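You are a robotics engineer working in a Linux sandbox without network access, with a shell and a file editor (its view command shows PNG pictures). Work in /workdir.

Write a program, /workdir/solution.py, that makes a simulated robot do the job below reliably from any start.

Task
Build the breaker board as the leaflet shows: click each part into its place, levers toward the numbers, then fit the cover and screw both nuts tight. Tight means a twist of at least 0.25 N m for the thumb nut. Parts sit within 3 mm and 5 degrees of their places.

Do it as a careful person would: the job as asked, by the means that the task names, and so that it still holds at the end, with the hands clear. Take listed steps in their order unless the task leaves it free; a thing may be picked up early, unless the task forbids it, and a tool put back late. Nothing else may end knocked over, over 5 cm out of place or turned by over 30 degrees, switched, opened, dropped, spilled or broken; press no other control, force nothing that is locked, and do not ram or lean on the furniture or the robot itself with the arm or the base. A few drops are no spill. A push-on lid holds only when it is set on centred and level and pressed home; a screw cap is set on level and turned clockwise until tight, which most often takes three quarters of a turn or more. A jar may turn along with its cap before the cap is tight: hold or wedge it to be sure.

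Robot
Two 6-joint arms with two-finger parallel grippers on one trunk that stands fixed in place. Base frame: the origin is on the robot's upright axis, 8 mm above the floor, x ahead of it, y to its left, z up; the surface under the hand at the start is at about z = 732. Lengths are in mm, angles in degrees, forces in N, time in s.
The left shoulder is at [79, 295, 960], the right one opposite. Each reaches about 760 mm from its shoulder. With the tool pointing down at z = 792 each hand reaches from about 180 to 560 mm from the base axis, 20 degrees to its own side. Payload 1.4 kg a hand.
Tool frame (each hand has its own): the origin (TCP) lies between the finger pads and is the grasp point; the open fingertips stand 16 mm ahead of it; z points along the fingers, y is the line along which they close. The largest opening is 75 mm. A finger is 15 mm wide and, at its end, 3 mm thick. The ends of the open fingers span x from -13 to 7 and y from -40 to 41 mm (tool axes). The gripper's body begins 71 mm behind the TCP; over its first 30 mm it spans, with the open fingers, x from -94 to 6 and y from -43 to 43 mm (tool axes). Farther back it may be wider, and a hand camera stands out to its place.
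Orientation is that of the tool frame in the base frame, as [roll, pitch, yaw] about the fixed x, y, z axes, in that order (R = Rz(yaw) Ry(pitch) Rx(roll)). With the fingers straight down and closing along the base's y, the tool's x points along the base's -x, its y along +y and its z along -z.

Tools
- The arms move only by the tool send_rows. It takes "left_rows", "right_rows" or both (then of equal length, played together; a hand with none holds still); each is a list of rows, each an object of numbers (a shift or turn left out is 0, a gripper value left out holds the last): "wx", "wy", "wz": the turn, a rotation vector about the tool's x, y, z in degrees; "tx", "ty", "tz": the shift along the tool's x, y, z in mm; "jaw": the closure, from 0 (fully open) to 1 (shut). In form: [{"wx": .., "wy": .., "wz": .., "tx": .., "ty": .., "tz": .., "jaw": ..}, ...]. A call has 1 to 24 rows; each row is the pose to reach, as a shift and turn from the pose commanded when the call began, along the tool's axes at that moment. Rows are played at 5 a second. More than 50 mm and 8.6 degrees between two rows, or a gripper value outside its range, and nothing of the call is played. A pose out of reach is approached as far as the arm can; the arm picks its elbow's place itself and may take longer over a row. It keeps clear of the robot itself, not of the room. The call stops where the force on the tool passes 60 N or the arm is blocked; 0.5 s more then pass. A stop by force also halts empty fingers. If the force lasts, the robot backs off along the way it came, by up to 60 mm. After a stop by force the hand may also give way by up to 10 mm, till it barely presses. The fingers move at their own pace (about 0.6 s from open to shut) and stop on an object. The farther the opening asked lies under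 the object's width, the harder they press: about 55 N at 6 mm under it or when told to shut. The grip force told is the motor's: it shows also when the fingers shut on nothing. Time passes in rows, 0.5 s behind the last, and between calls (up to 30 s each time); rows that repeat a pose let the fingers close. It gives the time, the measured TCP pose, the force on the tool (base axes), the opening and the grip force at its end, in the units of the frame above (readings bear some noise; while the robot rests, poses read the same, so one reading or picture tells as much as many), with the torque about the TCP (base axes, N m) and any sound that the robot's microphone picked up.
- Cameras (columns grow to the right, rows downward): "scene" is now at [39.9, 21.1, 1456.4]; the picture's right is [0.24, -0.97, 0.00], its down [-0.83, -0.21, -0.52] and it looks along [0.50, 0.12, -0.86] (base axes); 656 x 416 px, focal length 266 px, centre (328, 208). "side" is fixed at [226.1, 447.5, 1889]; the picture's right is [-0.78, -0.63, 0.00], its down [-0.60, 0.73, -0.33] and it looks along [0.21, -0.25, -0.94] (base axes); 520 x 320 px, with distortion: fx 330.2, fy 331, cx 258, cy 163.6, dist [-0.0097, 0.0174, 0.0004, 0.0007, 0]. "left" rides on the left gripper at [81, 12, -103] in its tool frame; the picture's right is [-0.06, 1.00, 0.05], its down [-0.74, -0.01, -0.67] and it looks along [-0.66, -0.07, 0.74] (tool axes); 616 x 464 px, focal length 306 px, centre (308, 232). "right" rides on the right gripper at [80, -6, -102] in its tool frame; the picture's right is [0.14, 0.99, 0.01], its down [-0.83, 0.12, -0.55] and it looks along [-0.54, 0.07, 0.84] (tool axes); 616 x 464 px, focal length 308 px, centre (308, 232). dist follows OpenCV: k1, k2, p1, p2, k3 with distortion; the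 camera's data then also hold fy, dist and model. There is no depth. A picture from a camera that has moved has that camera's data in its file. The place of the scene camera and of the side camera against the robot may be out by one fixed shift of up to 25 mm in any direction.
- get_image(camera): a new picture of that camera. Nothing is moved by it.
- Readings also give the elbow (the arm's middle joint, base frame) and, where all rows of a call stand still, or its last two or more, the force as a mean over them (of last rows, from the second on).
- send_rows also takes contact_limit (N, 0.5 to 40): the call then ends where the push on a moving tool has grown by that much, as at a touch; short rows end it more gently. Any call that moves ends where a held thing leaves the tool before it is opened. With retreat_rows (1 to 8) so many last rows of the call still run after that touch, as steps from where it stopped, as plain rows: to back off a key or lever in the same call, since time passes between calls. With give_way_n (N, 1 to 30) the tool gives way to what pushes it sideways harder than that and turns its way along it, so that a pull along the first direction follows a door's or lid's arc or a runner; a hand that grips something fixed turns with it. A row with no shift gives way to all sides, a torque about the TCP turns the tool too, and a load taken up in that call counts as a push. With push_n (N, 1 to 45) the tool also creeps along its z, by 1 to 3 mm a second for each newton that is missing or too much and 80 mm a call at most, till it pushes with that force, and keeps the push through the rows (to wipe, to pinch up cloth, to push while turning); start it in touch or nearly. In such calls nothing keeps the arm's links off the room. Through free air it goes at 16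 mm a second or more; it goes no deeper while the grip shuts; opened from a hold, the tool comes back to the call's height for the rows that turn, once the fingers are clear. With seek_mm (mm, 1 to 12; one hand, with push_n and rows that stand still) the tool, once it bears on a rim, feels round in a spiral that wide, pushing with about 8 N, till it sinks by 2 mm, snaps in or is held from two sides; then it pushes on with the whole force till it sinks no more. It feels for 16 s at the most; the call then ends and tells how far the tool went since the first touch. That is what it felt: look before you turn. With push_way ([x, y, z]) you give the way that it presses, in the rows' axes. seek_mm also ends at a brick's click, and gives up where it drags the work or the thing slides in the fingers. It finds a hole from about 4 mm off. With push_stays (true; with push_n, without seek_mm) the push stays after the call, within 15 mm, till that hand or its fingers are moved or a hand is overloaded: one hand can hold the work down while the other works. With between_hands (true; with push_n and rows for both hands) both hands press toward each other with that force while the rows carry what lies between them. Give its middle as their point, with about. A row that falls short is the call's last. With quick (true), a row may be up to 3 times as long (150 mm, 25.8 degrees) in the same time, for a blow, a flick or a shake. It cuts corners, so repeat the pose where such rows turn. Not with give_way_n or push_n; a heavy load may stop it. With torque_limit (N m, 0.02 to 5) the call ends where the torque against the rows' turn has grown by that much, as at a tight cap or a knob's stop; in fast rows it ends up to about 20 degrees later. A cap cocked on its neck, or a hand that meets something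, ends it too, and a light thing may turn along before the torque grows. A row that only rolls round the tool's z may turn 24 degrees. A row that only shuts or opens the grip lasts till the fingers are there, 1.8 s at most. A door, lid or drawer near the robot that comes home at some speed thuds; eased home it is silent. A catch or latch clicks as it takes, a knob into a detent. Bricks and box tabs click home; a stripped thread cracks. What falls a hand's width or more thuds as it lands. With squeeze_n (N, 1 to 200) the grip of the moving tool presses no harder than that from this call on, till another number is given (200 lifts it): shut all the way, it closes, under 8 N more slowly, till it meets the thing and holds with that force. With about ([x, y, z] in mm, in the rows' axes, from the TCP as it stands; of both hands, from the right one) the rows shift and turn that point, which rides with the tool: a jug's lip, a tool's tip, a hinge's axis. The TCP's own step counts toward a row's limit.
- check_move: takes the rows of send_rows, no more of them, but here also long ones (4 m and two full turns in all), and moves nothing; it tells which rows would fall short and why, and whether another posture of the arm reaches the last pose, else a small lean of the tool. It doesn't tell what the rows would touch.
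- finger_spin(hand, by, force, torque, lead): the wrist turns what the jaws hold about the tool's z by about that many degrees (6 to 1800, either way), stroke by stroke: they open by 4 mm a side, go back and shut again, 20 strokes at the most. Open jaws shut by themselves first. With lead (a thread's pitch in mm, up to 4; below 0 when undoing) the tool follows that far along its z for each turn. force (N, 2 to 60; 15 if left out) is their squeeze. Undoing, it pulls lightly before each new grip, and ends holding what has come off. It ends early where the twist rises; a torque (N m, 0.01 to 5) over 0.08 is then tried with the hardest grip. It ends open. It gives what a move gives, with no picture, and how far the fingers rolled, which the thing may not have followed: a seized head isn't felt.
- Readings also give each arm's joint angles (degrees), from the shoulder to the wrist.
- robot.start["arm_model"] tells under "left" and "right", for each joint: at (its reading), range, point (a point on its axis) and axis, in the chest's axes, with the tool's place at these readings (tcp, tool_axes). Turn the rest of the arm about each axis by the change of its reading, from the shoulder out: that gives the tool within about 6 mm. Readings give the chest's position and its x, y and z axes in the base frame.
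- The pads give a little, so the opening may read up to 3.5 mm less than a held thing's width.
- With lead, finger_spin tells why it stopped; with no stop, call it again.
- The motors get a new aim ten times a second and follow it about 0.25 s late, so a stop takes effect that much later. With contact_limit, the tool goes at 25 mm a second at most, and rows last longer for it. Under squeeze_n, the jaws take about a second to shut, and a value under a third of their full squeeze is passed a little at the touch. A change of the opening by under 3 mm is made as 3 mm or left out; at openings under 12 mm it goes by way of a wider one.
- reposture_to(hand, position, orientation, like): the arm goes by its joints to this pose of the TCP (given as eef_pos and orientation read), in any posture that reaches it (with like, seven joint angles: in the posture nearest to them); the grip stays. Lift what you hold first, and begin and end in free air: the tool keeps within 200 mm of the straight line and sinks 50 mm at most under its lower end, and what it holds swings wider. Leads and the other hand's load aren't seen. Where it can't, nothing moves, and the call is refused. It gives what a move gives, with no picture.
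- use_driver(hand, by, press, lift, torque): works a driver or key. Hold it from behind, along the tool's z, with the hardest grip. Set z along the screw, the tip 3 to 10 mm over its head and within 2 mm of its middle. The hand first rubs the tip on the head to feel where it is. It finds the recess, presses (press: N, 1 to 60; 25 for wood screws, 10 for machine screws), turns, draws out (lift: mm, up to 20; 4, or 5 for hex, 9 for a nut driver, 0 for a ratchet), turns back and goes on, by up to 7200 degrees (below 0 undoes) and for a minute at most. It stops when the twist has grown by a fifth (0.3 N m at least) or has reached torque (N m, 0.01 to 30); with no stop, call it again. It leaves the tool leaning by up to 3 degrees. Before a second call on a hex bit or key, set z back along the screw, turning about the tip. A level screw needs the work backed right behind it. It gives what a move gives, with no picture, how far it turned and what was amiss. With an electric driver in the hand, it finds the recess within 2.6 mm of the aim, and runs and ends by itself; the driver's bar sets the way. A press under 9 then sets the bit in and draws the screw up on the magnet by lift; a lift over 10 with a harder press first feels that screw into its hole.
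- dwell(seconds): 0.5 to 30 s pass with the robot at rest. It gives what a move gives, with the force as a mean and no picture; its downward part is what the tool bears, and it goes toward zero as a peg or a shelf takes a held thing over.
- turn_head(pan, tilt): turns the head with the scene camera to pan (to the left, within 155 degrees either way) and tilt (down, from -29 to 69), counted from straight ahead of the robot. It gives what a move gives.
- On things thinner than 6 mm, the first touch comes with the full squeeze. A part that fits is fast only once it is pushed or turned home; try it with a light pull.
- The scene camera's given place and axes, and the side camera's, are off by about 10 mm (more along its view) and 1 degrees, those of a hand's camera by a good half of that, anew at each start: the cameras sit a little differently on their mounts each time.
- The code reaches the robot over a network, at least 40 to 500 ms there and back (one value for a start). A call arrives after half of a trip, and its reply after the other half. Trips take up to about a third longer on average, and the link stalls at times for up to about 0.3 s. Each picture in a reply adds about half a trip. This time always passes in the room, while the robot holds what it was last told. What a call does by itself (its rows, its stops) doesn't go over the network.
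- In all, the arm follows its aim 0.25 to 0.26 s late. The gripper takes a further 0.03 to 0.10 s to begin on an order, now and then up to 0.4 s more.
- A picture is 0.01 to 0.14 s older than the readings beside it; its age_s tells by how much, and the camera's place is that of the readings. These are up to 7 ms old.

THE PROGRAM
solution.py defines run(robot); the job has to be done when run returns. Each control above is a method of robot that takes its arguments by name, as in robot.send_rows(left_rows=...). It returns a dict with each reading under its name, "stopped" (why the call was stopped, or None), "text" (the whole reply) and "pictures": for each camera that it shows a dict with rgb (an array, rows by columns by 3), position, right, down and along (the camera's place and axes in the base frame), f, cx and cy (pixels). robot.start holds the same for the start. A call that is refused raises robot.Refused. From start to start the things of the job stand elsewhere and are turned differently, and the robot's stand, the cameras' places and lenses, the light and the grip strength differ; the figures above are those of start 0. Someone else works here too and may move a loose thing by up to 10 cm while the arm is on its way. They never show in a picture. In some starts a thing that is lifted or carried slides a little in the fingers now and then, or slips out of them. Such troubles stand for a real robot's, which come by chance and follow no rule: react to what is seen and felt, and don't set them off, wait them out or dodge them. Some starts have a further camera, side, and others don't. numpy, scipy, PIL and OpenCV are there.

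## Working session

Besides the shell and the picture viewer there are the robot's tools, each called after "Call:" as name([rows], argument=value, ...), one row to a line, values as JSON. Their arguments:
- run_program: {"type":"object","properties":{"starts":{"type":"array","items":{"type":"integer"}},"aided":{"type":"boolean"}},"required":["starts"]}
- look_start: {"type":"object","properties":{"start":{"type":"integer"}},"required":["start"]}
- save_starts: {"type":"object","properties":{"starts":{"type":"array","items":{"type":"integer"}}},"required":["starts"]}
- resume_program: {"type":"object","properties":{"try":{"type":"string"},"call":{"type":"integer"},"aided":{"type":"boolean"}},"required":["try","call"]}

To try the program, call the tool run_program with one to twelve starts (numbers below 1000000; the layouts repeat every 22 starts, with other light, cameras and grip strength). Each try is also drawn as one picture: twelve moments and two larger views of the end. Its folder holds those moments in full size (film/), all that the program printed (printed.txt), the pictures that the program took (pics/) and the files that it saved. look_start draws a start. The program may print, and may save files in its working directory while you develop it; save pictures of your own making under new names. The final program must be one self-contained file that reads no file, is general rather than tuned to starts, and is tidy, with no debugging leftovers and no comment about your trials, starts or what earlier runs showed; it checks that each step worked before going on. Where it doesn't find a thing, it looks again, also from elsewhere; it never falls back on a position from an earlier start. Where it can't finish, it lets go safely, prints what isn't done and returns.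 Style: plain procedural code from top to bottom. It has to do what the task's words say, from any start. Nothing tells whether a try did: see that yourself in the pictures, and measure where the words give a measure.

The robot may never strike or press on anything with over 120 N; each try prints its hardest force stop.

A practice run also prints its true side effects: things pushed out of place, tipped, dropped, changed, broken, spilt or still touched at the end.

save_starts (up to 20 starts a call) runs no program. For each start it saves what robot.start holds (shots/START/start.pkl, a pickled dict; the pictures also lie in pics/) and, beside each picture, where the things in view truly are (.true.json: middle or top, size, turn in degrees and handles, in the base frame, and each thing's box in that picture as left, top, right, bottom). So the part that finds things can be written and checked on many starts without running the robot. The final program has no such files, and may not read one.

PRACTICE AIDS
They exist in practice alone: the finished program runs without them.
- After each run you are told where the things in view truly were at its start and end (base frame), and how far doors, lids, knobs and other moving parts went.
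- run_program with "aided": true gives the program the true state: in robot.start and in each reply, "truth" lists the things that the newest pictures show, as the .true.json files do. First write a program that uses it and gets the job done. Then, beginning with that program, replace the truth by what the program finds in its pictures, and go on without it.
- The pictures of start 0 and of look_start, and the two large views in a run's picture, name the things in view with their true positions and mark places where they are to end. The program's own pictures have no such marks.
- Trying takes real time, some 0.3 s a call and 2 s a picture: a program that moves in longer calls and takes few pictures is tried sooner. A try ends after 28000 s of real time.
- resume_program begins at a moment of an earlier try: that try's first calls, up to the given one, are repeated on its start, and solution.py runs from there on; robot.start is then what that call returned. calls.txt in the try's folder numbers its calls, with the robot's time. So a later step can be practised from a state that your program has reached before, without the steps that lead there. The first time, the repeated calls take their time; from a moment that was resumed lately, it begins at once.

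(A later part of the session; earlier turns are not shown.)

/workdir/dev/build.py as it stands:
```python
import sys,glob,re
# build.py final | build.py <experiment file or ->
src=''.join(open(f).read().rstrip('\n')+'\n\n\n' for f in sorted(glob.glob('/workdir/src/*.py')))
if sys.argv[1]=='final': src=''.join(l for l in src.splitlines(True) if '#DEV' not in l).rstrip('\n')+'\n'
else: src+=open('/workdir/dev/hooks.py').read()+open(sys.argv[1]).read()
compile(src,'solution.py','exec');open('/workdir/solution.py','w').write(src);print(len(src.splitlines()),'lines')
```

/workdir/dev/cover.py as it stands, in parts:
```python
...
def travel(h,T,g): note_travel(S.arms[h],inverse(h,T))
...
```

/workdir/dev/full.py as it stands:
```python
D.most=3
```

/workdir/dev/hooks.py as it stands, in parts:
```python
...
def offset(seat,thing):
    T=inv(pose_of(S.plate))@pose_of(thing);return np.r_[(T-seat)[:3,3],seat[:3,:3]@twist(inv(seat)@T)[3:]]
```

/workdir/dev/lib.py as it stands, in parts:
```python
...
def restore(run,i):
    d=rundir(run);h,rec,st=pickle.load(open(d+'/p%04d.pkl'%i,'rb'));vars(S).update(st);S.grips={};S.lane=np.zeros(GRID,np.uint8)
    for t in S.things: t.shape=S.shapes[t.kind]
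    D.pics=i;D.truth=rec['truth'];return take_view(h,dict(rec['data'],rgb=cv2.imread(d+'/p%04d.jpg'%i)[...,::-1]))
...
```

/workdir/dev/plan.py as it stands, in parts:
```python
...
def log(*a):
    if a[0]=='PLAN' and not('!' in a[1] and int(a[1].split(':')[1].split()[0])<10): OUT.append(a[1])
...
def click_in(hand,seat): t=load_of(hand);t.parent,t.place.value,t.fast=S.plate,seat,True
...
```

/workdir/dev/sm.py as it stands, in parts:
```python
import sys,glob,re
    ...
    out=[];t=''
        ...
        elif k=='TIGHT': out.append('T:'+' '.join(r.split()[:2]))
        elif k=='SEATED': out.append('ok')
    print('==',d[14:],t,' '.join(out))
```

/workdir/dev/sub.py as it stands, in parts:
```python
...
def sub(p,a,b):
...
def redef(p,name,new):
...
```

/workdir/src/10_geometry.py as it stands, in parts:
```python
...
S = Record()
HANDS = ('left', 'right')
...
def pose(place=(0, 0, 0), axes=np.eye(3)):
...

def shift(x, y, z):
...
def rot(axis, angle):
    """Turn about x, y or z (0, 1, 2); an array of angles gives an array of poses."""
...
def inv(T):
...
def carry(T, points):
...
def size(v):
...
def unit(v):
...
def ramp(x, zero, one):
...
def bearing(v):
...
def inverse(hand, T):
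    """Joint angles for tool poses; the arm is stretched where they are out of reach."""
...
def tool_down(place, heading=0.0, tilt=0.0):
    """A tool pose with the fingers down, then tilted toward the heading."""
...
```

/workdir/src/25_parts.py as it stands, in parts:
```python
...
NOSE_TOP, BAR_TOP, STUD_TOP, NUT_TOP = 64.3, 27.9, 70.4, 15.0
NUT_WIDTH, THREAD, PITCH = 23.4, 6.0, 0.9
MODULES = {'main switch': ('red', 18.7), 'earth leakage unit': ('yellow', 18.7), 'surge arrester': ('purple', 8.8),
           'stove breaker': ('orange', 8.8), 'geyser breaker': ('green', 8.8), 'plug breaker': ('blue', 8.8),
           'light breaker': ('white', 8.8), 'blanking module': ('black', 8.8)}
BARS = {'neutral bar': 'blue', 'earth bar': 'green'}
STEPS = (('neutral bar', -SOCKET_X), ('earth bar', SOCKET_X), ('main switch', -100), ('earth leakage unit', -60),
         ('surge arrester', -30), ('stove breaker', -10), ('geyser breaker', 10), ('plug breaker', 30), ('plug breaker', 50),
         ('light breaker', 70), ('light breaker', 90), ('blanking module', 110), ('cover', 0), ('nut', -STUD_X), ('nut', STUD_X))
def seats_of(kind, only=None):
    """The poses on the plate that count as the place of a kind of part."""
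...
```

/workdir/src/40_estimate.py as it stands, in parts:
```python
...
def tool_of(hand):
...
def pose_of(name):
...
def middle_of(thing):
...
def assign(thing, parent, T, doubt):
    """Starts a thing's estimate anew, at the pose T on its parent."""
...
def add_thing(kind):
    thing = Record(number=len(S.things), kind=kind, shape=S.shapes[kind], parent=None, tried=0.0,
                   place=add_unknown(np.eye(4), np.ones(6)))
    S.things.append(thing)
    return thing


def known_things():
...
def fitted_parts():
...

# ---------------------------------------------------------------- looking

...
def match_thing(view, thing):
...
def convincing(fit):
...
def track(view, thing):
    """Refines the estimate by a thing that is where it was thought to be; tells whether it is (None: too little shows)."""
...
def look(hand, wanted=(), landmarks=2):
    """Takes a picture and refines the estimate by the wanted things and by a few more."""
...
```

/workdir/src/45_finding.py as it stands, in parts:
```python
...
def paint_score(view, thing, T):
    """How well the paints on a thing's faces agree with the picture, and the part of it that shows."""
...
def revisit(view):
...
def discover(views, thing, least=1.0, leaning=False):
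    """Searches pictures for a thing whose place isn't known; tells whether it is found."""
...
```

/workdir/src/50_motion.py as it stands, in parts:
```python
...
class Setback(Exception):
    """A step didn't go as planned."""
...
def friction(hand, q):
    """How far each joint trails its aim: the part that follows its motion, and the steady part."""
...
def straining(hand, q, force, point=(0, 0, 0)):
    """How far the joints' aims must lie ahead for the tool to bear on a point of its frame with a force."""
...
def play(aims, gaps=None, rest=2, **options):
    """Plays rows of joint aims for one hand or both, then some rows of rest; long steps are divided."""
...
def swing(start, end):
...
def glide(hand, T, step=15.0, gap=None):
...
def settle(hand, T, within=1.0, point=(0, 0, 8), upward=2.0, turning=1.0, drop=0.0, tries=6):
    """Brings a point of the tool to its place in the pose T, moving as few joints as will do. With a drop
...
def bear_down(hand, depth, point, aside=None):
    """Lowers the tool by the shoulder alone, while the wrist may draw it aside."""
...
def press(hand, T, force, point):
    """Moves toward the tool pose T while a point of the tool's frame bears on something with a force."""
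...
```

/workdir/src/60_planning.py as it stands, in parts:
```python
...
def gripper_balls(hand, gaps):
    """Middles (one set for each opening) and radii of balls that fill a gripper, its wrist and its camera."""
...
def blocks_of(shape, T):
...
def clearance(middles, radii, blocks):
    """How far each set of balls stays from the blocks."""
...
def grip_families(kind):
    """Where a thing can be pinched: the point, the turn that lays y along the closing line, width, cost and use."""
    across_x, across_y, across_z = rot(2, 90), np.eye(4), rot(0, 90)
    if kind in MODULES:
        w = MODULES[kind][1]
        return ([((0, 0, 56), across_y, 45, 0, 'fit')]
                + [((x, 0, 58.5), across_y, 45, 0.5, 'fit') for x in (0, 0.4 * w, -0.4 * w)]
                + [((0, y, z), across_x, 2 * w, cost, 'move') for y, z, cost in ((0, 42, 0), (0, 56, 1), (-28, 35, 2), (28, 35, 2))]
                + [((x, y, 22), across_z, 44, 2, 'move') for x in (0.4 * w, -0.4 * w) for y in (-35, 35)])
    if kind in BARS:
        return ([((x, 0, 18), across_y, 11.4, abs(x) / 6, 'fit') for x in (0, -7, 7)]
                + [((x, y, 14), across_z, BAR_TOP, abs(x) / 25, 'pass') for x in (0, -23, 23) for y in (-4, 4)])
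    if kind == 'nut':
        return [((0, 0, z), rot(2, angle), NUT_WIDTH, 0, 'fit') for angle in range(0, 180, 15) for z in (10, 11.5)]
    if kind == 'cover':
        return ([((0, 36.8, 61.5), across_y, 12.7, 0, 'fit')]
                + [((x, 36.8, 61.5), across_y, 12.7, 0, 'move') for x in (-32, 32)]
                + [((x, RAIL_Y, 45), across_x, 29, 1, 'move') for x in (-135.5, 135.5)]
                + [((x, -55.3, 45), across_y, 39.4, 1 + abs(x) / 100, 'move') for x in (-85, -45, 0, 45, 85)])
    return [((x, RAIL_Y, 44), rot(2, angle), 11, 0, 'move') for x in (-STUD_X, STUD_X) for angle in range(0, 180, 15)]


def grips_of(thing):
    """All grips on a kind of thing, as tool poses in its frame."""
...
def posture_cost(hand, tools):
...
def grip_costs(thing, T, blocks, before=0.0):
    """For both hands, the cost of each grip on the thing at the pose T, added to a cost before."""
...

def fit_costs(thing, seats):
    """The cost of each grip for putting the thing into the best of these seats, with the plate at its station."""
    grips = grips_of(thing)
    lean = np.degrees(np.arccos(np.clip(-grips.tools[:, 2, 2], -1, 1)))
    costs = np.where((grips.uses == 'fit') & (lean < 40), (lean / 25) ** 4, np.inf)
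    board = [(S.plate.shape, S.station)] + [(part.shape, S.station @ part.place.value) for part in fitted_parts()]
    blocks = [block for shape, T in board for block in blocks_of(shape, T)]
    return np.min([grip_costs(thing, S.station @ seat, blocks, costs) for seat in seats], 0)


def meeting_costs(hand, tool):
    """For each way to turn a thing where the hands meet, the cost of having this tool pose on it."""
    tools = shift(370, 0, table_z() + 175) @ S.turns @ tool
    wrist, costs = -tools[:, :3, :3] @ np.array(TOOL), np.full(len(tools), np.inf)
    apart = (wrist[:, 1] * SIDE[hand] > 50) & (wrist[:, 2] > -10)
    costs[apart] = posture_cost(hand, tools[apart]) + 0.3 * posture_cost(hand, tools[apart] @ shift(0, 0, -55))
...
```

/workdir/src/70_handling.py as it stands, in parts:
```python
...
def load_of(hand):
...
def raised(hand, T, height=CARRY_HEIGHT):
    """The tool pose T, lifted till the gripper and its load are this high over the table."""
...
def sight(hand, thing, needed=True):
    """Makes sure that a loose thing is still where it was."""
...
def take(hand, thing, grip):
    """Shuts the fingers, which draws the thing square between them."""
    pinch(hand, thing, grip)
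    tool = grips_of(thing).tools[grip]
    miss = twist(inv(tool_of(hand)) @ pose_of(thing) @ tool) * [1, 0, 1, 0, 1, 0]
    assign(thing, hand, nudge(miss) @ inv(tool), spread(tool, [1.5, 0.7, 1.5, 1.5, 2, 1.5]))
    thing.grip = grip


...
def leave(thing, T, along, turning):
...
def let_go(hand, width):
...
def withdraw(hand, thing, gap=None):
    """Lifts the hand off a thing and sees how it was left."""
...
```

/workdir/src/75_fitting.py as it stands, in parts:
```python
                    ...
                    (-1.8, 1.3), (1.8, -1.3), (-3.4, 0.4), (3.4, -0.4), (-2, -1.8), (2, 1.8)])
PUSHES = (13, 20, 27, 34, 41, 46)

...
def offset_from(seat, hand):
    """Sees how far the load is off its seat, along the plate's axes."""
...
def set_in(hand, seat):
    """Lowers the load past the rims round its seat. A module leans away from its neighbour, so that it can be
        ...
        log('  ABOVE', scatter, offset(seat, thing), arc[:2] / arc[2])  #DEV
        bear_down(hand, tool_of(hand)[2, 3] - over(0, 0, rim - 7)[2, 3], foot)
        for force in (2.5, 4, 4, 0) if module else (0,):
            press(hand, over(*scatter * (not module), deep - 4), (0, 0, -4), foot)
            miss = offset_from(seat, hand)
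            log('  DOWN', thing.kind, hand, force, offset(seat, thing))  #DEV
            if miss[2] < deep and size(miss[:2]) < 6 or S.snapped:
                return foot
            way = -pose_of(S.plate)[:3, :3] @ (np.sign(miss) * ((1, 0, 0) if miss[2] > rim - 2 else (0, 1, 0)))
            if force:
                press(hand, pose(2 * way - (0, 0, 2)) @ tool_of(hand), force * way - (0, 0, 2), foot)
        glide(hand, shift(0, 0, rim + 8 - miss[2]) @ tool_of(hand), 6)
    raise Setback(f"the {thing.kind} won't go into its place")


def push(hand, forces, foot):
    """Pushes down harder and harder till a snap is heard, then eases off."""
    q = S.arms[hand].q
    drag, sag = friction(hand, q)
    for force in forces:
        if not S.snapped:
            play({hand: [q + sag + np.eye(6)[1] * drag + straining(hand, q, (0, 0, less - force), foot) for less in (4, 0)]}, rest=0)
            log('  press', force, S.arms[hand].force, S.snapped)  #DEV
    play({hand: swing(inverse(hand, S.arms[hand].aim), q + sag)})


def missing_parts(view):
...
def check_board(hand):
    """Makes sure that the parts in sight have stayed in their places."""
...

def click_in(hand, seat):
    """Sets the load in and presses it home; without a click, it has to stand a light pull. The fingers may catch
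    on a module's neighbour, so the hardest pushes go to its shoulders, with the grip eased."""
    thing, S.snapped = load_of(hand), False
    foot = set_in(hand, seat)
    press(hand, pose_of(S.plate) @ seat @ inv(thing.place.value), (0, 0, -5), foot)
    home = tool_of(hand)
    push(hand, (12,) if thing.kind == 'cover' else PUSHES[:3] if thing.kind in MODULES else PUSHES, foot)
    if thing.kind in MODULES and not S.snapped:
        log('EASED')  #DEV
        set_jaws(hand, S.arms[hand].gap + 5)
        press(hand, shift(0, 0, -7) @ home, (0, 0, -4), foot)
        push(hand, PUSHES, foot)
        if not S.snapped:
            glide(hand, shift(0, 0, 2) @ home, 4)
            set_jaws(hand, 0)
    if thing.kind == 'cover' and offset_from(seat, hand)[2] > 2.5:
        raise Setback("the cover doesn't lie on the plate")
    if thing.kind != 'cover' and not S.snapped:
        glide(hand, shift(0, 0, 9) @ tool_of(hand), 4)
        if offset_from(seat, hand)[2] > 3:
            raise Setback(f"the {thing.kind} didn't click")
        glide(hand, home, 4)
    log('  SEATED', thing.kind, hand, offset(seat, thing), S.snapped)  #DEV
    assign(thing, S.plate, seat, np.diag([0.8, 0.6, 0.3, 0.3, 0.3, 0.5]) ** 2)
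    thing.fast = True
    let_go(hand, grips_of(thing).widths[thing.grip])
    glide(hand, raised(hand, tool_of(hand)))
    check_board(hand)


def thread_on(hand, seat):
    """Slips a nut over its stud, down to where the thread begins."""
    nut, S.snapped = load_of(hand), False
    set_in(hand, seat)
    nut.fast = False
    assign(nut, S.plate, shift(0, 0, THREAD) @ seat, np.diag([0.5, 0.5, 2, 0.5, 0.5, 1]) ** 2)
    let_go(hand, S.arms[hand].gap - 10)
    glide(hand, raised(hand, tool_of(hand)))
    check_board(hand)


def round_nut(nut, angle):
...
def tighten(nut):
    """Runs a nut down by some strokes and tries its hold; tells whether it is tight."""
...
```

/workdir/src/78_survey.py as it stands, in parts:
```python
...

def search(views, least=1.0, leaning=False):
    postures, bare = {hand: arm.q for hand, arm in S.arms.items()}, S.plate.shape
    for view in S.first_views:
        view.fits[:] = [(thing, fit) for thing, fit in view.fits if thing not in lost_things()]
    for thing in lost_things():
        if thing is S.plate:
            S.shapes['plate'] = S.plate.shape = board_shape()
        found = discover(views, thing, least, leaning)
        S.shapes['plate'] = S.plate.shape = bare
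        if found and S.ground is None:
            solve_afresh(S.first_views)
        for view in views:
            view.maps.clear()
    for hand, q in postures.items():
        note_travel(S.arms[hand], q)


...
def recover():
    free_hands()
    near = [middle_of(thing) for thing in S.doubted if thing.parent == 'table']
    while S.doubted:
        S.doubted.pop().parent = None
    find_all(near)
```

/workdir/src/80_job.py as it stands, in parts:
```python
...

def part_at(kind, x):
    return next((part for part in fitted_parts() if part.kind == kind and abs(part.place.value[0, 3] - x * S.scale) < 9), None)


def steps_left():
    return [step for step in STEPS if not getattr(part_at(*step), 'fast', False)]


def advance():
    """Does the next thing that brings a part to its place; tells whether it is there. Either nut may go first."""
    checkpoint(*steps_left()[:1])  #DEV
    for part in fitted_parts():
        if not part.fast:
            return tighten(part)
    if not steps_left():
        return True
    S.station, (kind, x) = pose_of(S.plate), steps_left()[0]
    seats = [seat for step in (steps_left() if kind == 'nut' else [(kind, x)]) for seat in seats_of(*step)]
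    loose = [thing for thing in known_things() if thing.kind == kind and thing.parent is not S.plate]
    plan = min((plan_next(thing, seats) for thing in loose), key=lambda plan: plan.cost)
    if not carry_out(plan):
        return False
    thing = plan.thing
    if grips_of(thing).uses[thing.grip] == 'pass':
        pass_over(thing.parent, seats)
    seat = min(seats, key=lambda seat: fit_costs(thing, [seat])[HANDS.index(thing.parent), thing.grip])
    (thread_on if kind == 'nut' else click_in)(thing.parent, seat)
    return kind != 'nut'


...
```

```bash
cd /workdir && cat dev/sub.py; grep -n "def tool_down" -A6 src/10_geometry.py; cat > /tmp/ed.py <<'E'
exec(open('dev/sub.py').read())
sub('75',"PUSHES = (13, 20, 27, 34, 41, 46)","PUSHES = (15, 24, 32, 39, 46, 52)\nSEAT_DOUBT = np.diag([0.8, 0.6, 0.3, 0.3, 0.3, 0.5]) ** 2")
sub('75',"((1, 0, 0) if miss[2] > rim - 2 else (0, 1, 0)))","np.eye(3)[int(miss[2] < rim - 2 or abs(miss[1]) > 1.8)])")
redef('75','push','''def push(hand, forces, foot):
    """Pushes down harder and harder till a snap is heard, then eases off."""
    q = S.arms[hand].q
    drag, sag = friction(hand, q)
    for force in forces:
        if not S.snapped:
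            strains = [straining(hand, q, (0, 0, less - force), foot) for less in (5, 0, 0, 0, 8)]
            play({hand: list(q + sag + np.eye(6)[1] * drag + strains)}, rest=0)
            log('  press', force, S.arms[hand].force, S.snapped)  #DEV
    play({hand: swing(inverse(hand, S.arms[hand].aim), q + sag)})
''')
redef('75','click_in','''def click_in(hand, seat):
    """Sets the load in and presses it home; the cover only has to lie on the plate."""
    thing, S.snapped = load_of(hand), False
    foot = set_in(hand, seat)
    press(hand, pose_of(S.plate) @ seat @ inv(thing.place.value), (0, 0, -5), foot)
    push(hand, (12,) if thing.kind == 'cover' else PUSHES[:4] if thing.kind in MODULES else PUSHES, foot)
    if not S.snapped and offset_from(seat, hand)[2] > (5 if thing.kind in MODULES else 2.5):
        raise Setback(f"the {thing.kind} doesn't go down")
    log('  SEATED', thing.kind, hand, offset(seat, thing), S.snapped, inv(thing.place.value)[:3, 2:].T.ravel())  #DEV
    assign(thing, S.plate, seat, SEAT_DOUBT)
    thing.fast = S.snapped or thing.kind == 'cover'
    let_go(hand, grips_of(thing).widths[thing.grip])
    glide(hand, raised(hand, tool_of(hand)))
    check_board(hand)
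    return thing.fast


def press_home(part):
    """Presses a part that lies in its place with the shut fingertips; without a click, it counts as loose again."""
    T, tip, S.snapped = pose_of(part), np.array([7.0, 0, 16]), False
    top = carry(T, np.multiply((0, 0, BAR_TOP) if part.kind in BARS else (0, 3, NOSE_TOP), S.scale))
    tools = [tool_down(top, bearing(T[:3, 0]) + flip, tilt) @ pose(-tip) for flip in (0, 180) for tilt in (12, 20, 28)]
    hand, tool = min(product(HANDS, tools), key=lambda option: posture_cost(*option))
    set_tips_on(hand, part, inv(T) @ tool, tip)
    push(hand, PUSHES, tip)
    part.fast = S.snapped
    log('  HOME', part.kind, hand, S.snapped, carry(inv(pose_of(part)) @ tool_of(hand), tip))  #DEV
    withdraw(hand, part, 75)
    if not part.fast:
        assign(part, 'table', inv(pose_of('table')) @ pose_of(part), SEAT_DOUBT)
    return part.fast
''')
sub('75',"""    nut.fast = False
    assign(nut, S.plate, shift(0, 0, THREAD) @ seat, np.diag([0.5, 0.5, 2, 0.5, 0.5, 1]) ** 2)
    let_go(hand, S.arms[hand].gap - 10)
    glide(hand, raised(hand, tool_of(hand)))
    check_board(hand)
""","""    assign(nut, S.plate, shift(0, 0, THREAD) @ seat, np.diag([0.5, 0.5, 2, 0.5, 0.5, 1]) ** 2)
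    let_go(hand, S.arms[hand].gap - 10)
    glide(hand, raised(hand, tool_of(hand)))
    check_board(hand)
    return False
""")
redef('70','rake','''def set_tips_on(hand, thing, hold, tip):
    """Sets the shut fingertips on a thing, with the tool at this pose in the thing's frame."""
    def over(height):
        return shift(0, 0, height) @ pose_of(thing) @ hold

    travel(hand, raised(hand, over(0)), 75)
    sight(hand, thing, needed=False)
    glide(hand, over(55))
    sight(hand, thing)
    glide(hand, over(14), 8, 0)
    look(hand, [thing], 0)
    settle(hand, over(0), 2, tip, upward=5, turning=4, drop=12, tries=4)
    bear_down(hand, tool_of(hand)[2, 3] - over(0)[2, 3] + 8, tip)
    press(hand, tool_of(hand), (0, 0, -4), tip)


def rake(hand, thing, hold, tip, way):
    """Draws a thing along with the shut fingertips."""
    set_tips_on(hand, thing, hold, tip)
    leave(thing, pose(way) @ pose_of(thing), 10, 12)
    press(hand, pose(way) @ tool_of(hand), 2 * unit(way) - (0, 0, 5), tip)
    withdraw(hand, thing, 75)
''')
sub('70',"    thing.grip = grip\n","    thing.grip, thing.fast = grip, False\n")
sub('80',"            return tighten(part)","            return tighten(part) if part.kind == 'nut' else press_home(part)")
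sub('80',"""    (thread_on if kind == 'nut' else click_in)(thing.parent, seat)
    return kind != 'nut'""","""    return (thread_on if kind == 'nut' else click_in)(thing.parent, seat)""")
sub('60',"+ [((x, 0, 58.5), across_y, 45, 0.5, 'fit') for x in (0, 0.4 * w, -0.4 * w)]","+ [((k * w, 0, 58.5), across_y, 45, 0.5 + 2 * k ** 2, 'fit') for k in (0, 0.4, -0.4, 0.65, -0.65)]")
redef('60','fit_costs','''def fit_costs(thing, seats):
    """The cost of each grip for putting the thing into the best of these seats, with the plate at its station.
    The shut fingers should keep off the neighbours."""
    grips = grips_of(thing)
    lean = np.degrees(np.arccos(np.clip(-grips.tools[:, 2, 2], -1, 1)))
    costs = np.where((grips.uses == 'fit') & (lean < 40), (lean / 25) ** 4, np.inf)
    parts = [block for part in fitted_parts() for block in blocks_of(part.shape, S.station @ part.place.value)]
    middles, radii = gripper_balls('left', grips.widths - 8)

    def catching(T):
        return 6 * ramp(clearance(carry(T @ grips.tools, middles), radii, parts), 2, -3) if thing.kind in MODULES else 0

    blocks = parts + blocks_of(S.plate.shape, S.station)
    return np.min([grip_costs(thing, S.station @ seat, blocks, costs + catching(S.station @ seat)) for seat in seats], 0)
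''')
sub('40',"parent=None, tried=0.0,","parent=None, tried=0.0, fast=False,")
sub('78',"def search(views, least=1.0, leaning=False):",'''def find_seated(views, thing):
    """Tells whether a lost part lies in a place of its kind on the plate."""
    for view, (kind, x) in product(views, STEPS):
        if kind == thing.kind and S.plate.parent and not part_at(kind, x):
            revisit(view)
            assign(thing, S.plate, seats_of(kind, x)[0], 4 * SEAT_DOUBT + np.diag([0, 0, 9, 0, 0, 0]))
            fit = match_thing(view, thing)
            if convincing(fit) and fit.count > 30 and fit.match + 0.5 * paint_score(view, thing, fit.T)[0] > 1:
                thing.fast = thing.fast or kind == 'cover'
                return track(view, thing)
            thing.parent = None
    return False


def search(views, least=1.0, leaning=False):''')
sub('78',"        found = discover(views, thing, least, leaning)","        found = S.ground is not None and find_seated(views, thing) or discover(views, thing, least, leaning)")
src=open('src/80_job.py').read()
i=src.index('def part_at');j=src.index('def steps_left')
blk=src[i:j];open('src/80_job.py','w').write(src[:i]+src[j:])
sub('40',"# ---------------------------------------------------------------- looking",blk+"# ---------------------------------------------------------------- looking")
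sub('78',"if thing.parent == 'table']\n    while","if thing in known_things()]\n    while")
E
python3 /tmp/ed.py && python3 dev/build.py dev/full.py && cat dev/plan.py | head -60; cat dev/pl.sh
```

```text
import glob
def sub(p,a,b):
    p=glob.glob('/workdir/src/%s*'%p)[0] if '/' not in p else '/workdir/'+p;s=open(p).read();assert s.count(a)==1,(p,a,s.count(a));open(p,'w').write(s.replace(a,b))
def redef(p,name,new):
    import re
    p=glob.glob('/workdir/src/%s*'%p)[0];s=open(p).read();m=re.search(r'^def %s\(.*?(?=^\S|\Z)'%name,s,re.S|re.M);assert m,name
    open(p,'w').write((s[:m.start()]+(new.strip('\n')+'\n\n\n' if new else '')+s[m.end():]).rstrip('\n')+'\n')
161:def tool_down(place, heading=0.0, tilt=0.0):
162-    """A tool pose with the fingers down, then tilted toward the heading."""
163-    return pose(place) @ rot(2, heading) @ rot(1, 180 - tilt)
164-
165-
2397 lines
exec(open('/workdir/dev/lib.py').read())
import json
L=json.load(open('/workdir/dev/layouts.json'))
def setup(n):
    d=pickle.load(open(f'/workdir/shots/{n}/start.pkl','rb'));d['truth']=L[str(n)];begin(Record(start=d))
    p=[t for t in d['truth'] if 'plate' in t['name']][0];S.scale=p['size'][0]/300;S.size.value[:]=S.scale;S.table.value[:]=p['foot_top_z'][0]
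    from_truth();S.plate=the('plate');learn_ground()
def put(t,T): t.place.value=inv(pose_of('table'))@T
def tilt(t,p): return int(round(np.degrees(np.arccos(np.clip(-(pose_of(t)@grips_of(t).tools[p.grip])[2,2],-1,1)))))
def snap():
    im=np.full(GRID+(3,),60,np.uint8);im[S.ground>0]=(110,140,170);im[S.lane>0]//=2
    for t in S.things:
        c=dict(red=(0,0,220),yellow=(0,220,230),purple=(200,0,150),orange=(0,130,255),green=(0,170,0),blue=(220,60,0),white=(255,255,255),black=(0,0,0),plate=(130,130,130),cover=(220,220,220),nut=(0,200,255))[MODULES[t.kind][0] if t.kind in MODULES else BARS.get(t.kind,t.kind)]
        fill(im,cells(outline(t)),c)
    return im.transpose(1,0,2)[::-1,::-1][60:270,40:410]
OUT=[];D.long=False;D.most=0
def log(*a):
    if a[0]=='PLAN' and not('!' in a[1] and int(a[1].split(':')[1].split()[0])<10): OUT.append(a[1])
def checkpoint(*a): pass
def rake(hand,t,hold,tip,way): put(t,pose(way)@pose_of(t))
def draw(t,grips,end):
    put(t,end)
    if t is S.plate: OUT.append('|PLATE %s %.0f %s|'%(end[:2,3],bearing(end[:3,0]),[x.kind for x in things_in(S.lane)] or ''));ims.append(snap())
def pick(hand,t,grip): t.parent,t.grip,t.place.value=hand,grip,inv(grips_of(t).tools[grip])
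def put_down(hand,spot): t=load_of(hand);t.parent='table';put(t,spot)
def pass_over(giver,seats):
    t=load_of(giver);c,g,_=plan_passing(t,seats);OUT.append('(%.0f)'%c);pick(OTHER[giver],t,g)
def click_in(hand,seat): t=load_of(hand);t.parent,t.place.value,t.fast=S.plate,seat,True
thread_on=click_in;tighten=lambda t:True;ims=[]
def whole():
    try:
        S.drag=plan_drag();persist(bring_plate)
        for k,x in STEPS: persist(advance)
    except Setback as e: OUT.append('FAIL '+str(e));ims.append(snap())
if __name__=='__main__':
  for n in map(int,sys.argv[2:]):
    setup(n);t0=time.time();OUT.clear();whole();print('%d:'%n,' '.join(OUT),'%.0fs'%(time.time()-t0),flush=True)
  ims+=[ims[0]*0]*(-len(ims)%4);cv2.imwrite(sys.argv[1],np.vstack([np.hstack(ims[i:i+4]) for i in range(0,len(ims),4)]))
(python3 dev/plan.py v/a.png 0 1 2 3 4 5 6 7 8 9 10 & python3 dev/plan.py v/b.png 11 12 13 14 15 16 17 18 19 20 21; wait) 2>&1 | sort -n | cut -c1-420
```

```bash
cd /workdir && sed -i 's/^def click_in(hand,seat): t=load_of(hand);t.parent,t.place.value,t.fast=S.plate,seat,True/def click_in(hand,seat): t=load_of(hand);g=grips_of(t).tools[t.grip];OUT.append("%s%.0f\/%.0f"%(hand[0],carry(g,np.array([0,0,8]))[0],np.degrees(np.arcsin(g[0,2]))));t.parent,t.place.value,t.fast=S.plate,seat,True;return True/' dev/plan.py && (python3 dev/plan.py v/a.png 15 & python3 dev/plan.py v/b.png 10; wait) 2>&1 | cut -c1-700
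```

```text
15: ligb>l8:9 nut>l15:10 neul>r0:20 |PLATE [330.  25.] -100 | (5) l-7/15 earb!r15:12 (11) l-7/-15 maiw~r54:10 maiw>r38:32 maiw>r30:12 l0/0 earl>l38:12 l0/0 r5/-23 l3/-7 r5/-15 plur>r0:10 r5/-23 plur>r23:11 r5/-23 l3/15 r5/-23 blan>l45:13 l-3/-23 cov~l54:9 cov>l45:18 l0/0 l0/-0 r0/0 19s
10: neul>r0:23 nut>r23:8 |PLATE [380. -25.] 90 | neul!r0:12 (8) l7/-30 gey >r52:14 earb~r54:18 earb!r45:14 (3) l-7/-0 maiw>l8:24 maiw>l30:15 l8/-30 earl>r8:24 earl>r38:13 r0/0 r4/15 r4/15 r4/15 r4/15 plur>r52:13 r4/23 l4/-23 l4/-23 blan>l38:24 blan>l45:13 l4/-23 cov>l52:22 cov!l30:11 l0/-30 l0/0 r0/0 23s
```

```bash
cd /workdir
python3 dev/build.py dev/full.py
```

```text
2397 lines
```

Call:
run_program(starts=[66,81])

```text
start 66: the program ran to its end; ended at 1966 s after 1216 calls; force stops 0; side effects: none; picture: runs/030_start66/film.png
truly, at the start (base frame, mm): breaker board back plate middle [649.0, 169.0, 768.0], turned -113.0 degrees; breaker board cover middle [671.0, 523.0, 767.0], turned -78.0 degrees; main switch middle [309.0, 524.0, 751.0], turned 109.0 degrees; earth leakage unit middle [390.0, -365.0, 751.0], turned -120.0 degrees; surge arrester middle [449.0, 470.0, 769.0], turned 79.0 degrees; stove circuit breaker middle [519.0, -126.0, 769.0], turned -123.0 degrees; geyser circuit breaker middle [685.0, -30.0, 769.0], turned -68.0 degrees; plug circuit breaker middle [476.0, -285.0, 769.0], turned -104.0 degrees; plug circuit breaker middle [493.0, -17.0, 769.0], turned 44.0 degrees; light circuit breaker middle [512.0, 394.0, 769.0], turned -76.0 degrees; light circuit breaker middle [733.0, -229.0, 769.0], turned -55.0 degrees; blanking module middle [375.0, 338.0, 741.0], turned 19.0 degrees; neutral bar middle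 [518.0, 301.0, 738.0], turned -141.0 degrees; earth bar middle [513.0, -215.0, 738.0], turned 7.0 degrees; thumb nut middle [748.0, -63.0, 739.0], turned -169.0 degrees; thumb nut middle [465.0, 230.0, 739.0], turned -37.0 degrees
truly, at the end (base frame, mm): breaker board back plate middle [373.0, 15.0, 768.0], turned -88.0 degrees; breaker board cover middle [373.0, 16.0, 773.0], turned -88.0 degrees; main switch middle [357.0, 117.0, 777.0], turned -88.0 degrees; earth leakage unit middle [358.0, 76.0, 777.0], turned -88.0 degrees; surge arrester middle [360.0, 46.0, 777.0], turned -88.0 degrees; stove circuit breaker middle [360.0, 25.0, 777.0], turned -88.0 degrees; geyser circuit breaker middle [361.0, 5.0, 777.0], turned -88.0 degrees; plug circuit breaker middle [362.0, -16.0, 777.0], turned -88.0 degrees; plug circuit breaker middle [363.0, -36.0, 777.0], turned -88.0 degrees; light circuit breaker middle [363.0, -57.0, 777.0], turned -88.0 degrees; light circuit breaker middle [364.0, -77.0, 777.0], turned -88.0 degrees; blanking module middle [365.0, -97.0, 772.0], turned 92.0 degrees; neutral bar middle [422.0, 79.0, 752.0], turned 92.0 degrees; earth bar middle [426.0, -44.0, 752.0], turned 92.0 degrees; thumb nut middle [366.0, -124.0, 797.0], turned -107.0 degrees; thumb nut middle [356.0, 154.0, 797.0], turned 75.0 degrees
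The board is built.

start 81: the program ran to its end; ended at 1823 s after 1154 calls; force stops 0; side effects: none; picture: runs/030_start81/film.png
truly, at the start (base frame, mm): breaker board back plate middle [557.0, -38.0, 771.0], turned -89.0 degrees; breaker board cover middle [824.0, 353.0, 769.0], turned 68.0 degrees; main switch middle [675.0, -434.0, 755.0], turned -28.0 degrees; earth leakage unit middle [333.0, 439.0, 755.0], turned -130.0 degrees; surge arrester middle [509.0, -431.0, 772.0], turned -106.0 degrees; stove circuit breaker middle [526.0, 259.0, 772.0], turned -121.0 degrees; geyser circuit breaker middle [421.0, -461.0, 772.0], turned 57.0 degrees; plug circuit breaker middle [480.0, -241.0, 772.0], turned 57.0 degrees; plug circuit breaker middle [399.0, -329.0, 772.0], turned 43.0 degrees; light circuit breaker middle [382.0, 143.0, 772.0], turned -72.0 degrees; light circuit breaker middle [541.0, -305.0, 772.0], turned 97.0 degrees; blanking module middle [589.0, 410.0, 745.0], turned 175.0 degrees; neutral bar middle [424.0, -79.0, 742.0], turned -98.0 degrees; earth bar middle [239.0, -234.0, 742.0], turned -35.0 degrees; thumb nut middle [364.0, -191.0, 744.0], turned -123.0 degrees; thumb nut middle [426.0, 17.0, 744.0], turned -20.0 degrees
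truly, at the end (base frame, mm): breaker board back plate middle [345.0, 18.0, 771.0], turned -82.0 degrees; breaker board cover middle [808.0, 348.0, 769.0], turned 64.0 degrees; main switch middle [320.0, 112.0, 779.0], turned -82.0 degrees; earth leakage unit middle [326.0, 74.0, 779.0], turned -82.0 degrees; surge arrester middle [330.0, 45.0, 779.0], turned -82.0 degrees; stove circuit breaker middle [332.0, 26.0, 779.0], turned -82.0 degrees; geyser circuit breaker middle [335.0, 7.0, 779.0], turned -82.0 degrees; plug circuit breaker middle [338.0, -12.0, 779.0], turned -82.0 degrees; plug circuit breaker middle [341.0, -31.0, 779.0], turned -82.0 degrees; light circuit breaker middle [343.0, -50.0, 779.0], turned -82.0 degrees; light circuit breaker middle [346.0, -69.0, 779.0], turned -82.0 degrees; blanking module middle [349.0, -88.0, 775.0], turned 98.0 degrees; neutral bar middle [385.0, 82.0, 756.0], turned -82.0 degrees; earth bar middle [401.0, -32.0, 756.0], turned 98.0 degrees; thumb nut middle [302.0, -316.0, 744.0], turned 101.0 degrees; thumb nut middle [464.0, 476.0, 744.0], turned 84.0 degrees
Giving up: the cover isn't where it was.
Not done: cover, nut, nut.
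```

```bash
cd /workdir && sed -i "s/        elif k=='SEATED': out.append('ok')/        elif k=='SEATED': out.append('ok' if 'True' in r or 'cover' in r else 'NOSNAP')\n        elif k=='HOME': out.append('HOME:'+str('True' in r))\n        elif k=='MISSING?': out.append('MISSING?'+r)/" dev/sm.py && python3 dev/sm.py 030
```

```text
== 030_start66 1948/2413 nut>l15:8@32 stob>r37:13@56 plur>l45:13@82 neul>l22:25@107 neul!l15:11@165 a. ok earb>r15:22@228 earb!r8:11@257 a. ok maiw>l30:13@317 maiw!l0:1@347 a.. ok earl>r45:11@394 earl!r23:3@420 a. ok sura!l15:3@457 a.. ok stob!r22:5@500 a. ok gey >r53:17@545 gey !r22:3@572 a. ok plur!r22:3@609 a. ok plur!l23:4@643 a. ok ligb!l22:7@692 a. ok ligb>r60:17@730 ligb!r15:3@757 a. ok blan>l7:24@794 blan>l38:16@821 blan!l22:5@846 a.. ok cov>l53:21@887 cov!l15:8@906 a. ok nut!l0:6@950 a. tq T:True 26 nut~r62:13@1056 <<the nut isn't where it was @1075>> nut!r30:17@1085 a. a. tq T:True 26
== 030_start81 1809/2001 nut>r0:8@64 ligb>l8:9@89 plur>r23:11@114 nut>l23:10@139 neul>r22:27@167 neul!r23:15@226 <<the neutral bar can't be made out in the other hand @252>> neul!r15:12@271 a. a. ok earb!r15:12@345 a. a. ok maiw~r50:9@432 maiw>r38:28@449 maiw>l45:12@473 maiw!l0:0@504 CUT(left joints allow a turn about the tool's z of: [50.0, -200.0] | stopp) <<a move was cut short @520>> maiw>l0:21@530 maiw>l30:12@556 maiw!l0:0@586 a.. ok earl>l38:16@626 earl!l0:1@653 a.... a... ok sura!r22:6@713 a. ok stob!l0:5@752 a.. ok gey !r15:4@790 a. ok plur!r15:3@826 a. ok plur>r0:10@866 plur!r22:3@892 a. ok ligb!l22:3@927 a. ok ligb!r23:6@959 a. ok blan>l45:14@997 blan!l23:3@1027 a. ok cov~l54:8@1062 <<the cover isn't where it was @1076>> cov~l42:6@1090 <<the cover isn't where it was @1092>> cov~l54:7@1104 <<the cover isn't where it was @1117>> cov~l54:7@1131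 <<the cover isn't where it was @1145>>
```

View /workdir/runs/030_start81/film.png

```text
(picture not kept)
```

```bash
cd /workdir && r=runs/030_start81; awk -F'[][ ]' '$2>=1062 && $2<=1093' $r/log.txt | grep -v -E "settle|stepped" | cut -c1-150 | head -50; echo; awk -F'[][ ]' '$2>=512 && $2<=521' $r/log.txt | grep -v -E "settle|stepped" | cut -c1-330; echo;  awk -F'[][ ]' '$2>=243 && $2<=253' $r/log.txt | grep -v -E "settle|stepped" | cut -c1-150; echo; awk -F'[][ ]' '$2>=1056 && $2<=1086' runs/030_start66/log.txt | grep -v -E "settle|stepped" | cut -c1-150
```

```text
[1062 1628/1809]     fit 287 plate OK m0.67 n89 s1.9 [ 1.7  0.7  0.9  0.1 -0.1 -0.3]
[1062 1628/1809]   BOARD ['plu 0.83/60', 'plu 0.82/98', 'ear 0.74/93', 'lig 0.96/74', 'lig 0.95/71', 'bla 0.93/48']
[1062 1628/1809] CHECKPOINT ('cover', 0)
[1062 1628/1810] PLAN cov~l54:8 q[  2  64 -19  -9  -2 -86] at[803 373] to[-120.    0.    0.]
[1065 1637/1817]     fit 288 plate None
[1065 1637/1817]     fit 288 cover OK m0.76 n383 s6.7 [-0.6 -4.2  4.1 -0.1 -0.2 -0.4]
[1067 1639/1819]     fit 289 plate None
[1067 1639/1819]     fit 289 cover OK m0.72 n373 s4.7 [ 2.1  1.  -0.2  0.2 -0.1  0.2]
[1069 1642/1822]     fit 290 cover OK m0.69 n223 s3.3 [ 0.4 -1.3  1.4  0.  -0.1  0. ]
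[1076 1656/1834]     fit 291 plate None
[1076 1656/1834]     fit 291 cover no m0.15 n403 s14.8 [ 41.9 -25.2   3.9  -0.3  -0.5  -1.7]
[1076 1656/1834] SETBACK the cover isn't where it was
[1086 1670/1844]     fit 292 plate None
[1086 1670/1847]     guess 292 cover w1.06 m0.61 p0.71 sh0.98 n308
[1088 1676/1852]     fit 293 plate None
[1088 1676/1855]     guess 293 cover w1.08 m0.65 p0.67 sh1.00 n368
[1090 1682/1860]     fit 294 plate None
[1090 1682/1863]     guess 294 cover w1.06 m0.64 p0.65 sh1.00 n368
[1090 1682/1864]     guess 294 cover w1.20 m0.70 p0.86 sh1.00 n131
[1090 1682/1865] FOUND []
[1090 1682/1865] CHECKPOINT ('cover', 0)
[1090 1682/1866] PLAN cov~l42:6 q[  5  46 -16  18  -4  15] at[746 393] to[-80.   0.   0.]
[1092 1692/1872]     fit 295 plate None
[1092 1692/1873]     fit 295 cover no m0.28 n139 s2.4 [-0.5 -1.8  1.   0.1  0.8  0.4]
[1092 1692/1873] SETBACK the cover isn't where it was

[516 817/889]   round main switch [ 0.11  0.12 -0.34  1.8   0.67 -0.01]
[517 819/891]   pinch main switch 43.4217882885928 42.6
[519 822/895] CUT left joints allow a turn about the tool's z of: [50.0, -200.0] | stopped in row 8 (left hand): the held thing left the tool; the commanded pose is now the measured one
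[520 823/895] SETBACK a move was cut short

[243 412/444]     fit 79 neutral bar OK m0.97 n58 s1.2 [ 2.3 -1.2  0.4 -0.5 -0.7 -0.3]
[243 412/444]   held [ 2.04  0.14  1.44  0.01  0.04 -0.72]
[243 412/445]   meeting 5.925779859553417 218
[248 423/459]     fit 80 neutral bar OK m0.95 n57 s1.0 [-0.8 -0.7 -0.  -0.   0.3  0.5]
[250 426/462]     fit 81 neutral bar no m0.48 n85 s3.5 [-5.1 -0.  -2.3  0.   0.2  0. ]
[252 428/465]     fit 82 neutral bar no m0.49 n70 s3.5 [-4.9 -0.1 -2.7 -0.2  0.4  0.3]
[252 428/465] SETBACK the neutral bar can't be made out in the other hand

[1056 1657/1952]     fit 262 plate OK m1.00 n19 s0.2 [-0.2  0.7  0.  -0.   0.   0.2]
[1056 1657/1952]   BOARD ['mai 0.44/90', 'ear 0.52/96', 'sur 0.68/63', 'gey 0.69/64', 'plu 0.71/24', 'plu 0.68/57', 'sto 0.68/65', 'cov 0.90/148', 'nu
[1056 1657/1952] CHECKPOINT ('nut', 136.0)
[1056 1657/1955] PLAN nut~r62:13 q[ 18  82 -43 -11   8 -68] at[748 -96] to[-130. -109.    0.]
[1060 1673/1966]     fit 263 plate None
[1060 1673/1966]     fit 263 cover None
[1060 1673/1966]     fit 263 nut OK m0.90 n62 s2.1 [ 2.5  1.6 -1.7  0.1 -0.2  0. ]
[1062 1675/1969]     fit 264 plate None
[1062 1675/1969]     fit 264 cover None
[1062 1675/1969]     fit 264 nut OK m0.86 n58 s1.1 [ 1.2  0.4 -0.7  0.2  0.   0. ]
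[1064 1678/1972]     fit 265 nut OK m0.90 n58 s4.3 [ 0.9  1.1  1.7 -0.   0.1 -0. ]
[1075 1699/1990]     fit 266 plate None
[1075 1699/1990]     fit 266 cover None
[1075 1699/1990]     fit 266 nut no m0.88 n12 s0.1 [ 3.  -0.8  0.1  0.   0.   0. ]
[1075 1699/1991] SETBACK the nut isn't where it was
[1085 1712/2000]     fit 267 cover OK m1.00 n14 s1.0 [ 2.1  0.7 -1.8  0.  -0.2 -0. ]
[1085 1712/2000]     fit 267 plate None
[1085 1712/2000]     guess 267 nut w1.30 m0.89 p0.96 sh1.00 n60
[1085 1712/2000] FOUND []
[1085 1712/2000] CHECKPOINT ('nut', 136.0)
[1085 1712/2001] PLAN nut!r30:17 q[ 10  62 -23  22  -5   9] at[ 619 -205] toFalse
```

```bash
cd /workdir && python3 dev/show.py 030_start81 0.7 3 80 81 82 290 291 295
```

```text
(no output)
```

View /workdir/v/a.png

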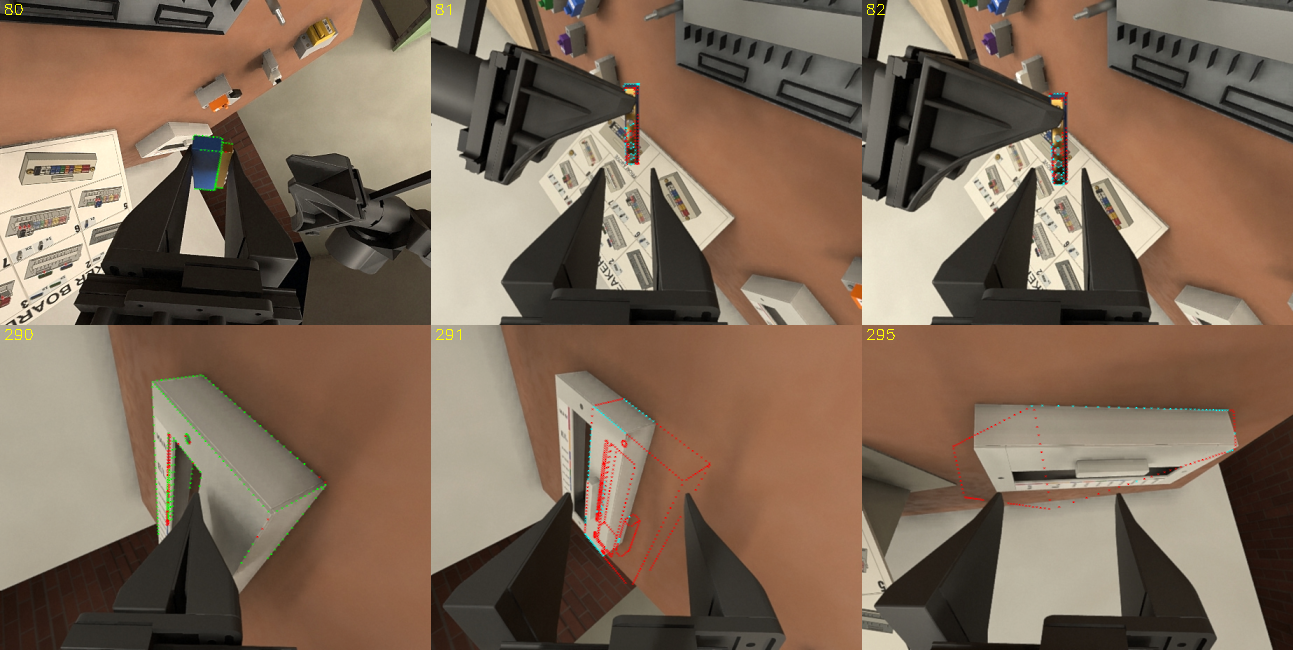

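```bash
cd /workdir && cat dev/lib.py | head -50; cat > dev/flip.py <<'E'
exec(open('/workdir/dev/lib.py').read())
import re
for run in sys.argv[1:]:
    L=open('/workdir/runs/%s/log.txt'%run).read().split('\n');last=[];out=[]
    for l in L:
        m=re.search(r'fit (\d+) ',l)
        if m and int(m[1]) not in last: last.append(int(m[1]))
        if 'PLAN' in l: plan=l.split('PLAN')[1].split()[0]
        if ' round ' in l:
            k=l.split(' round ')[1].split(' [')[0]
            if k not in MODULES and k!='cover' or k=='blanking module': continue
            res=[]
            for pic in last[-2:]:
                v=restore(run,pic)
                t=min([t for t in known_things() if t.kind==k],key=lambda t:size(middle_of(t)-tool_of(v.hand)[:3,3]))
                w=[]
                for _ in range(2):
                    f=match_thing(v,t);w.append((f.match,paint_score(v,t,f.T)[0]) if f else (0,0));t.place.value=t.place.value@rot(2,180)
                res.append('%+.2f,%+.2f'%tuple(np.subtract(*w)))
            out.append(plan.split(':')[0]+' '+' '.join(res))
    print(run,' | '.join(out))
E
python3 dev/flip.py 030_start66 030_start81
```

```text
import glob,pickle,sys,os
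os.environ['OMP_NUM_THREADS']=os.environ['OPENBLAS_NUM_THREADS']='1'
for f in sorted(glob.glob('/workdir/src/*.py'))+['/workdir/dev/hooks.py']: exec(compile(open(f).read(),f,'exec'))
def log(*a): print(*a)
def stream(fn):
    with open(fn,'rb') as f:
        while True:
            try: yield pickle.load(f)
            except Exception: return
def rundir(r): return sorted(glob.glob('/workdir/runs/%s*'%r))[0] if '_' not in r or 'start' not in r else '/workdir/runs/'+r
def read_pose(r,h): return pose(r[h+'_eef_pos'],Rotation.from_euler('xyz',r[h+'_orientation'],degrees=True).as_matrix())
S.shapes=make_shapes()
def restore(run,i):
    d=rundir(run);h,rec,st=pickle.load(open(d+'/p%04d.pkl'%i,'rb'));vars(S).update(st);S.grips={};S.lane=np.zeros(GRID,np.uint8)
    for t in S.things: t.shape=S.shapes[t.kind]
    D.pics=i;D.truth=rec['truth'];return take_view(h,dict(rec['data'],rgb=cv2.imread(d+'/p%04d.jpg'%i)[...,::-1]))
FITS=[]
def note_fit(view,thing,fit,found):
    if fit is None: print('  fit',D.pics,thing.kind,None);return
    print('  fit',D.pics,thing.kind,'OK' if found else 'no','m%.2f n%d s%.1f'%(fit.match,fit.count,fit.strain),np.round(twist(inv(seen_from(view,thing)[0])@fit.T),1));FITS.append(fit)
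def overlay(v,fits,k=2,crop=None):
    im=cv2.resize(cv2.convertScaleAbs(v.rgb[...,::-1],alpha=min(1.8,110/v.table[2])),None,fx=k,fy=k,interpolation=cv2.INTER_CUBIC)
    for f in fits:
        for p,w in zip(f.edges.pixel,f.weight): cv2.circle(im,tuple(np.int32(((p+.5)*k-.5)*16)),int(7*k),(0,255,0) if w>.15 else (0,0,255),-1,16,4)
    return im if crop is None else im[int(crop[1]*k):int(crop[3]*k),int(crop[0]*k):int(crop[2]*k)]
030_start66 stob>r37 +0.19,+0.14 +0.18,+0.08 | plur>l45 +0.23,+0.06 +0.12,+0.03 | maiw>l30 +0.05,+0.02 +0.03,+0.02 | maiw!l0 +0.22,+0.25 +0.24,+0.24 | earl>r45 +0.14,+0.20 +0.27,+0.25 | earl!r23 +0.28,+0.20 +0.26,+0.15 | sura!l15 +0.23,+0.19 +0.21,+0.16 | stob!r22 +0.18,+0.14 +0.19,+0.13 | gey +0.17,+0.14 +0.02,-0.01 | gey +0.22,+0.17 +0.21,+0.11 | plur!r22 +0.20,+0.15 +0.19,+0.13 | plur!l23 +0.21,+0.16 +0.21,+0.12 | ligb!l22 +0.15,+0.14 +0.16,+0.12 | ligb>r60 +0.18,+0.08 +0.11,-0.00 | ligb!r15 +0.14,+0.17 +0.15,+0.15 | cov>l53 +0.42,-0.00 +0.16,+0.01 | cov!l15 +0.63,+0.46 +0.57,+0.29
030_start81 ligb>l8 +0.22,+0.22 +0.22,+0.19 | plur>r23 +0.21,+0.19 +0.21,+0.09 | maiw>r38 +0.00,+0.00 +0.00,-0.00 | maiw>l45 +0.28,+0.24 +0.38,+0.27 | maiw!l0 +0.28,+0.26 +0.31,+0.24 | maiw>l0 +0.08,+0.01 +0.06,+0.02 | maiw>l30 +0.05,+0.02 +0.04,+0.01 | maiw!l0 +0.28,+0.27 +0.30,+0.23 | earl>l38 +0.30,+0.22 +0.34,+0.23 | earl!l0 +0.23,+0.24 +0.28,+0.23 | sura!r22 +0.20,+0.16 +0.20,+0.14 | stob!l0 +0.20,+0.22 +0.19,+0.17 | gey +0.18,+0.16 +0.19,+0.16 | plur!r15 +0.18,+0.15 +0.19,+0.14 | plur>r0 +0.20,+0.23 +0.25,+0.21 | plur!r22 +0.17,+0.13 +0.16,+0.12 | ligb!l22 +0.14,+0.14 +0.15,+0.14 | ligb!r23 +0.14,+0.14 +0.14,+0.13
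```

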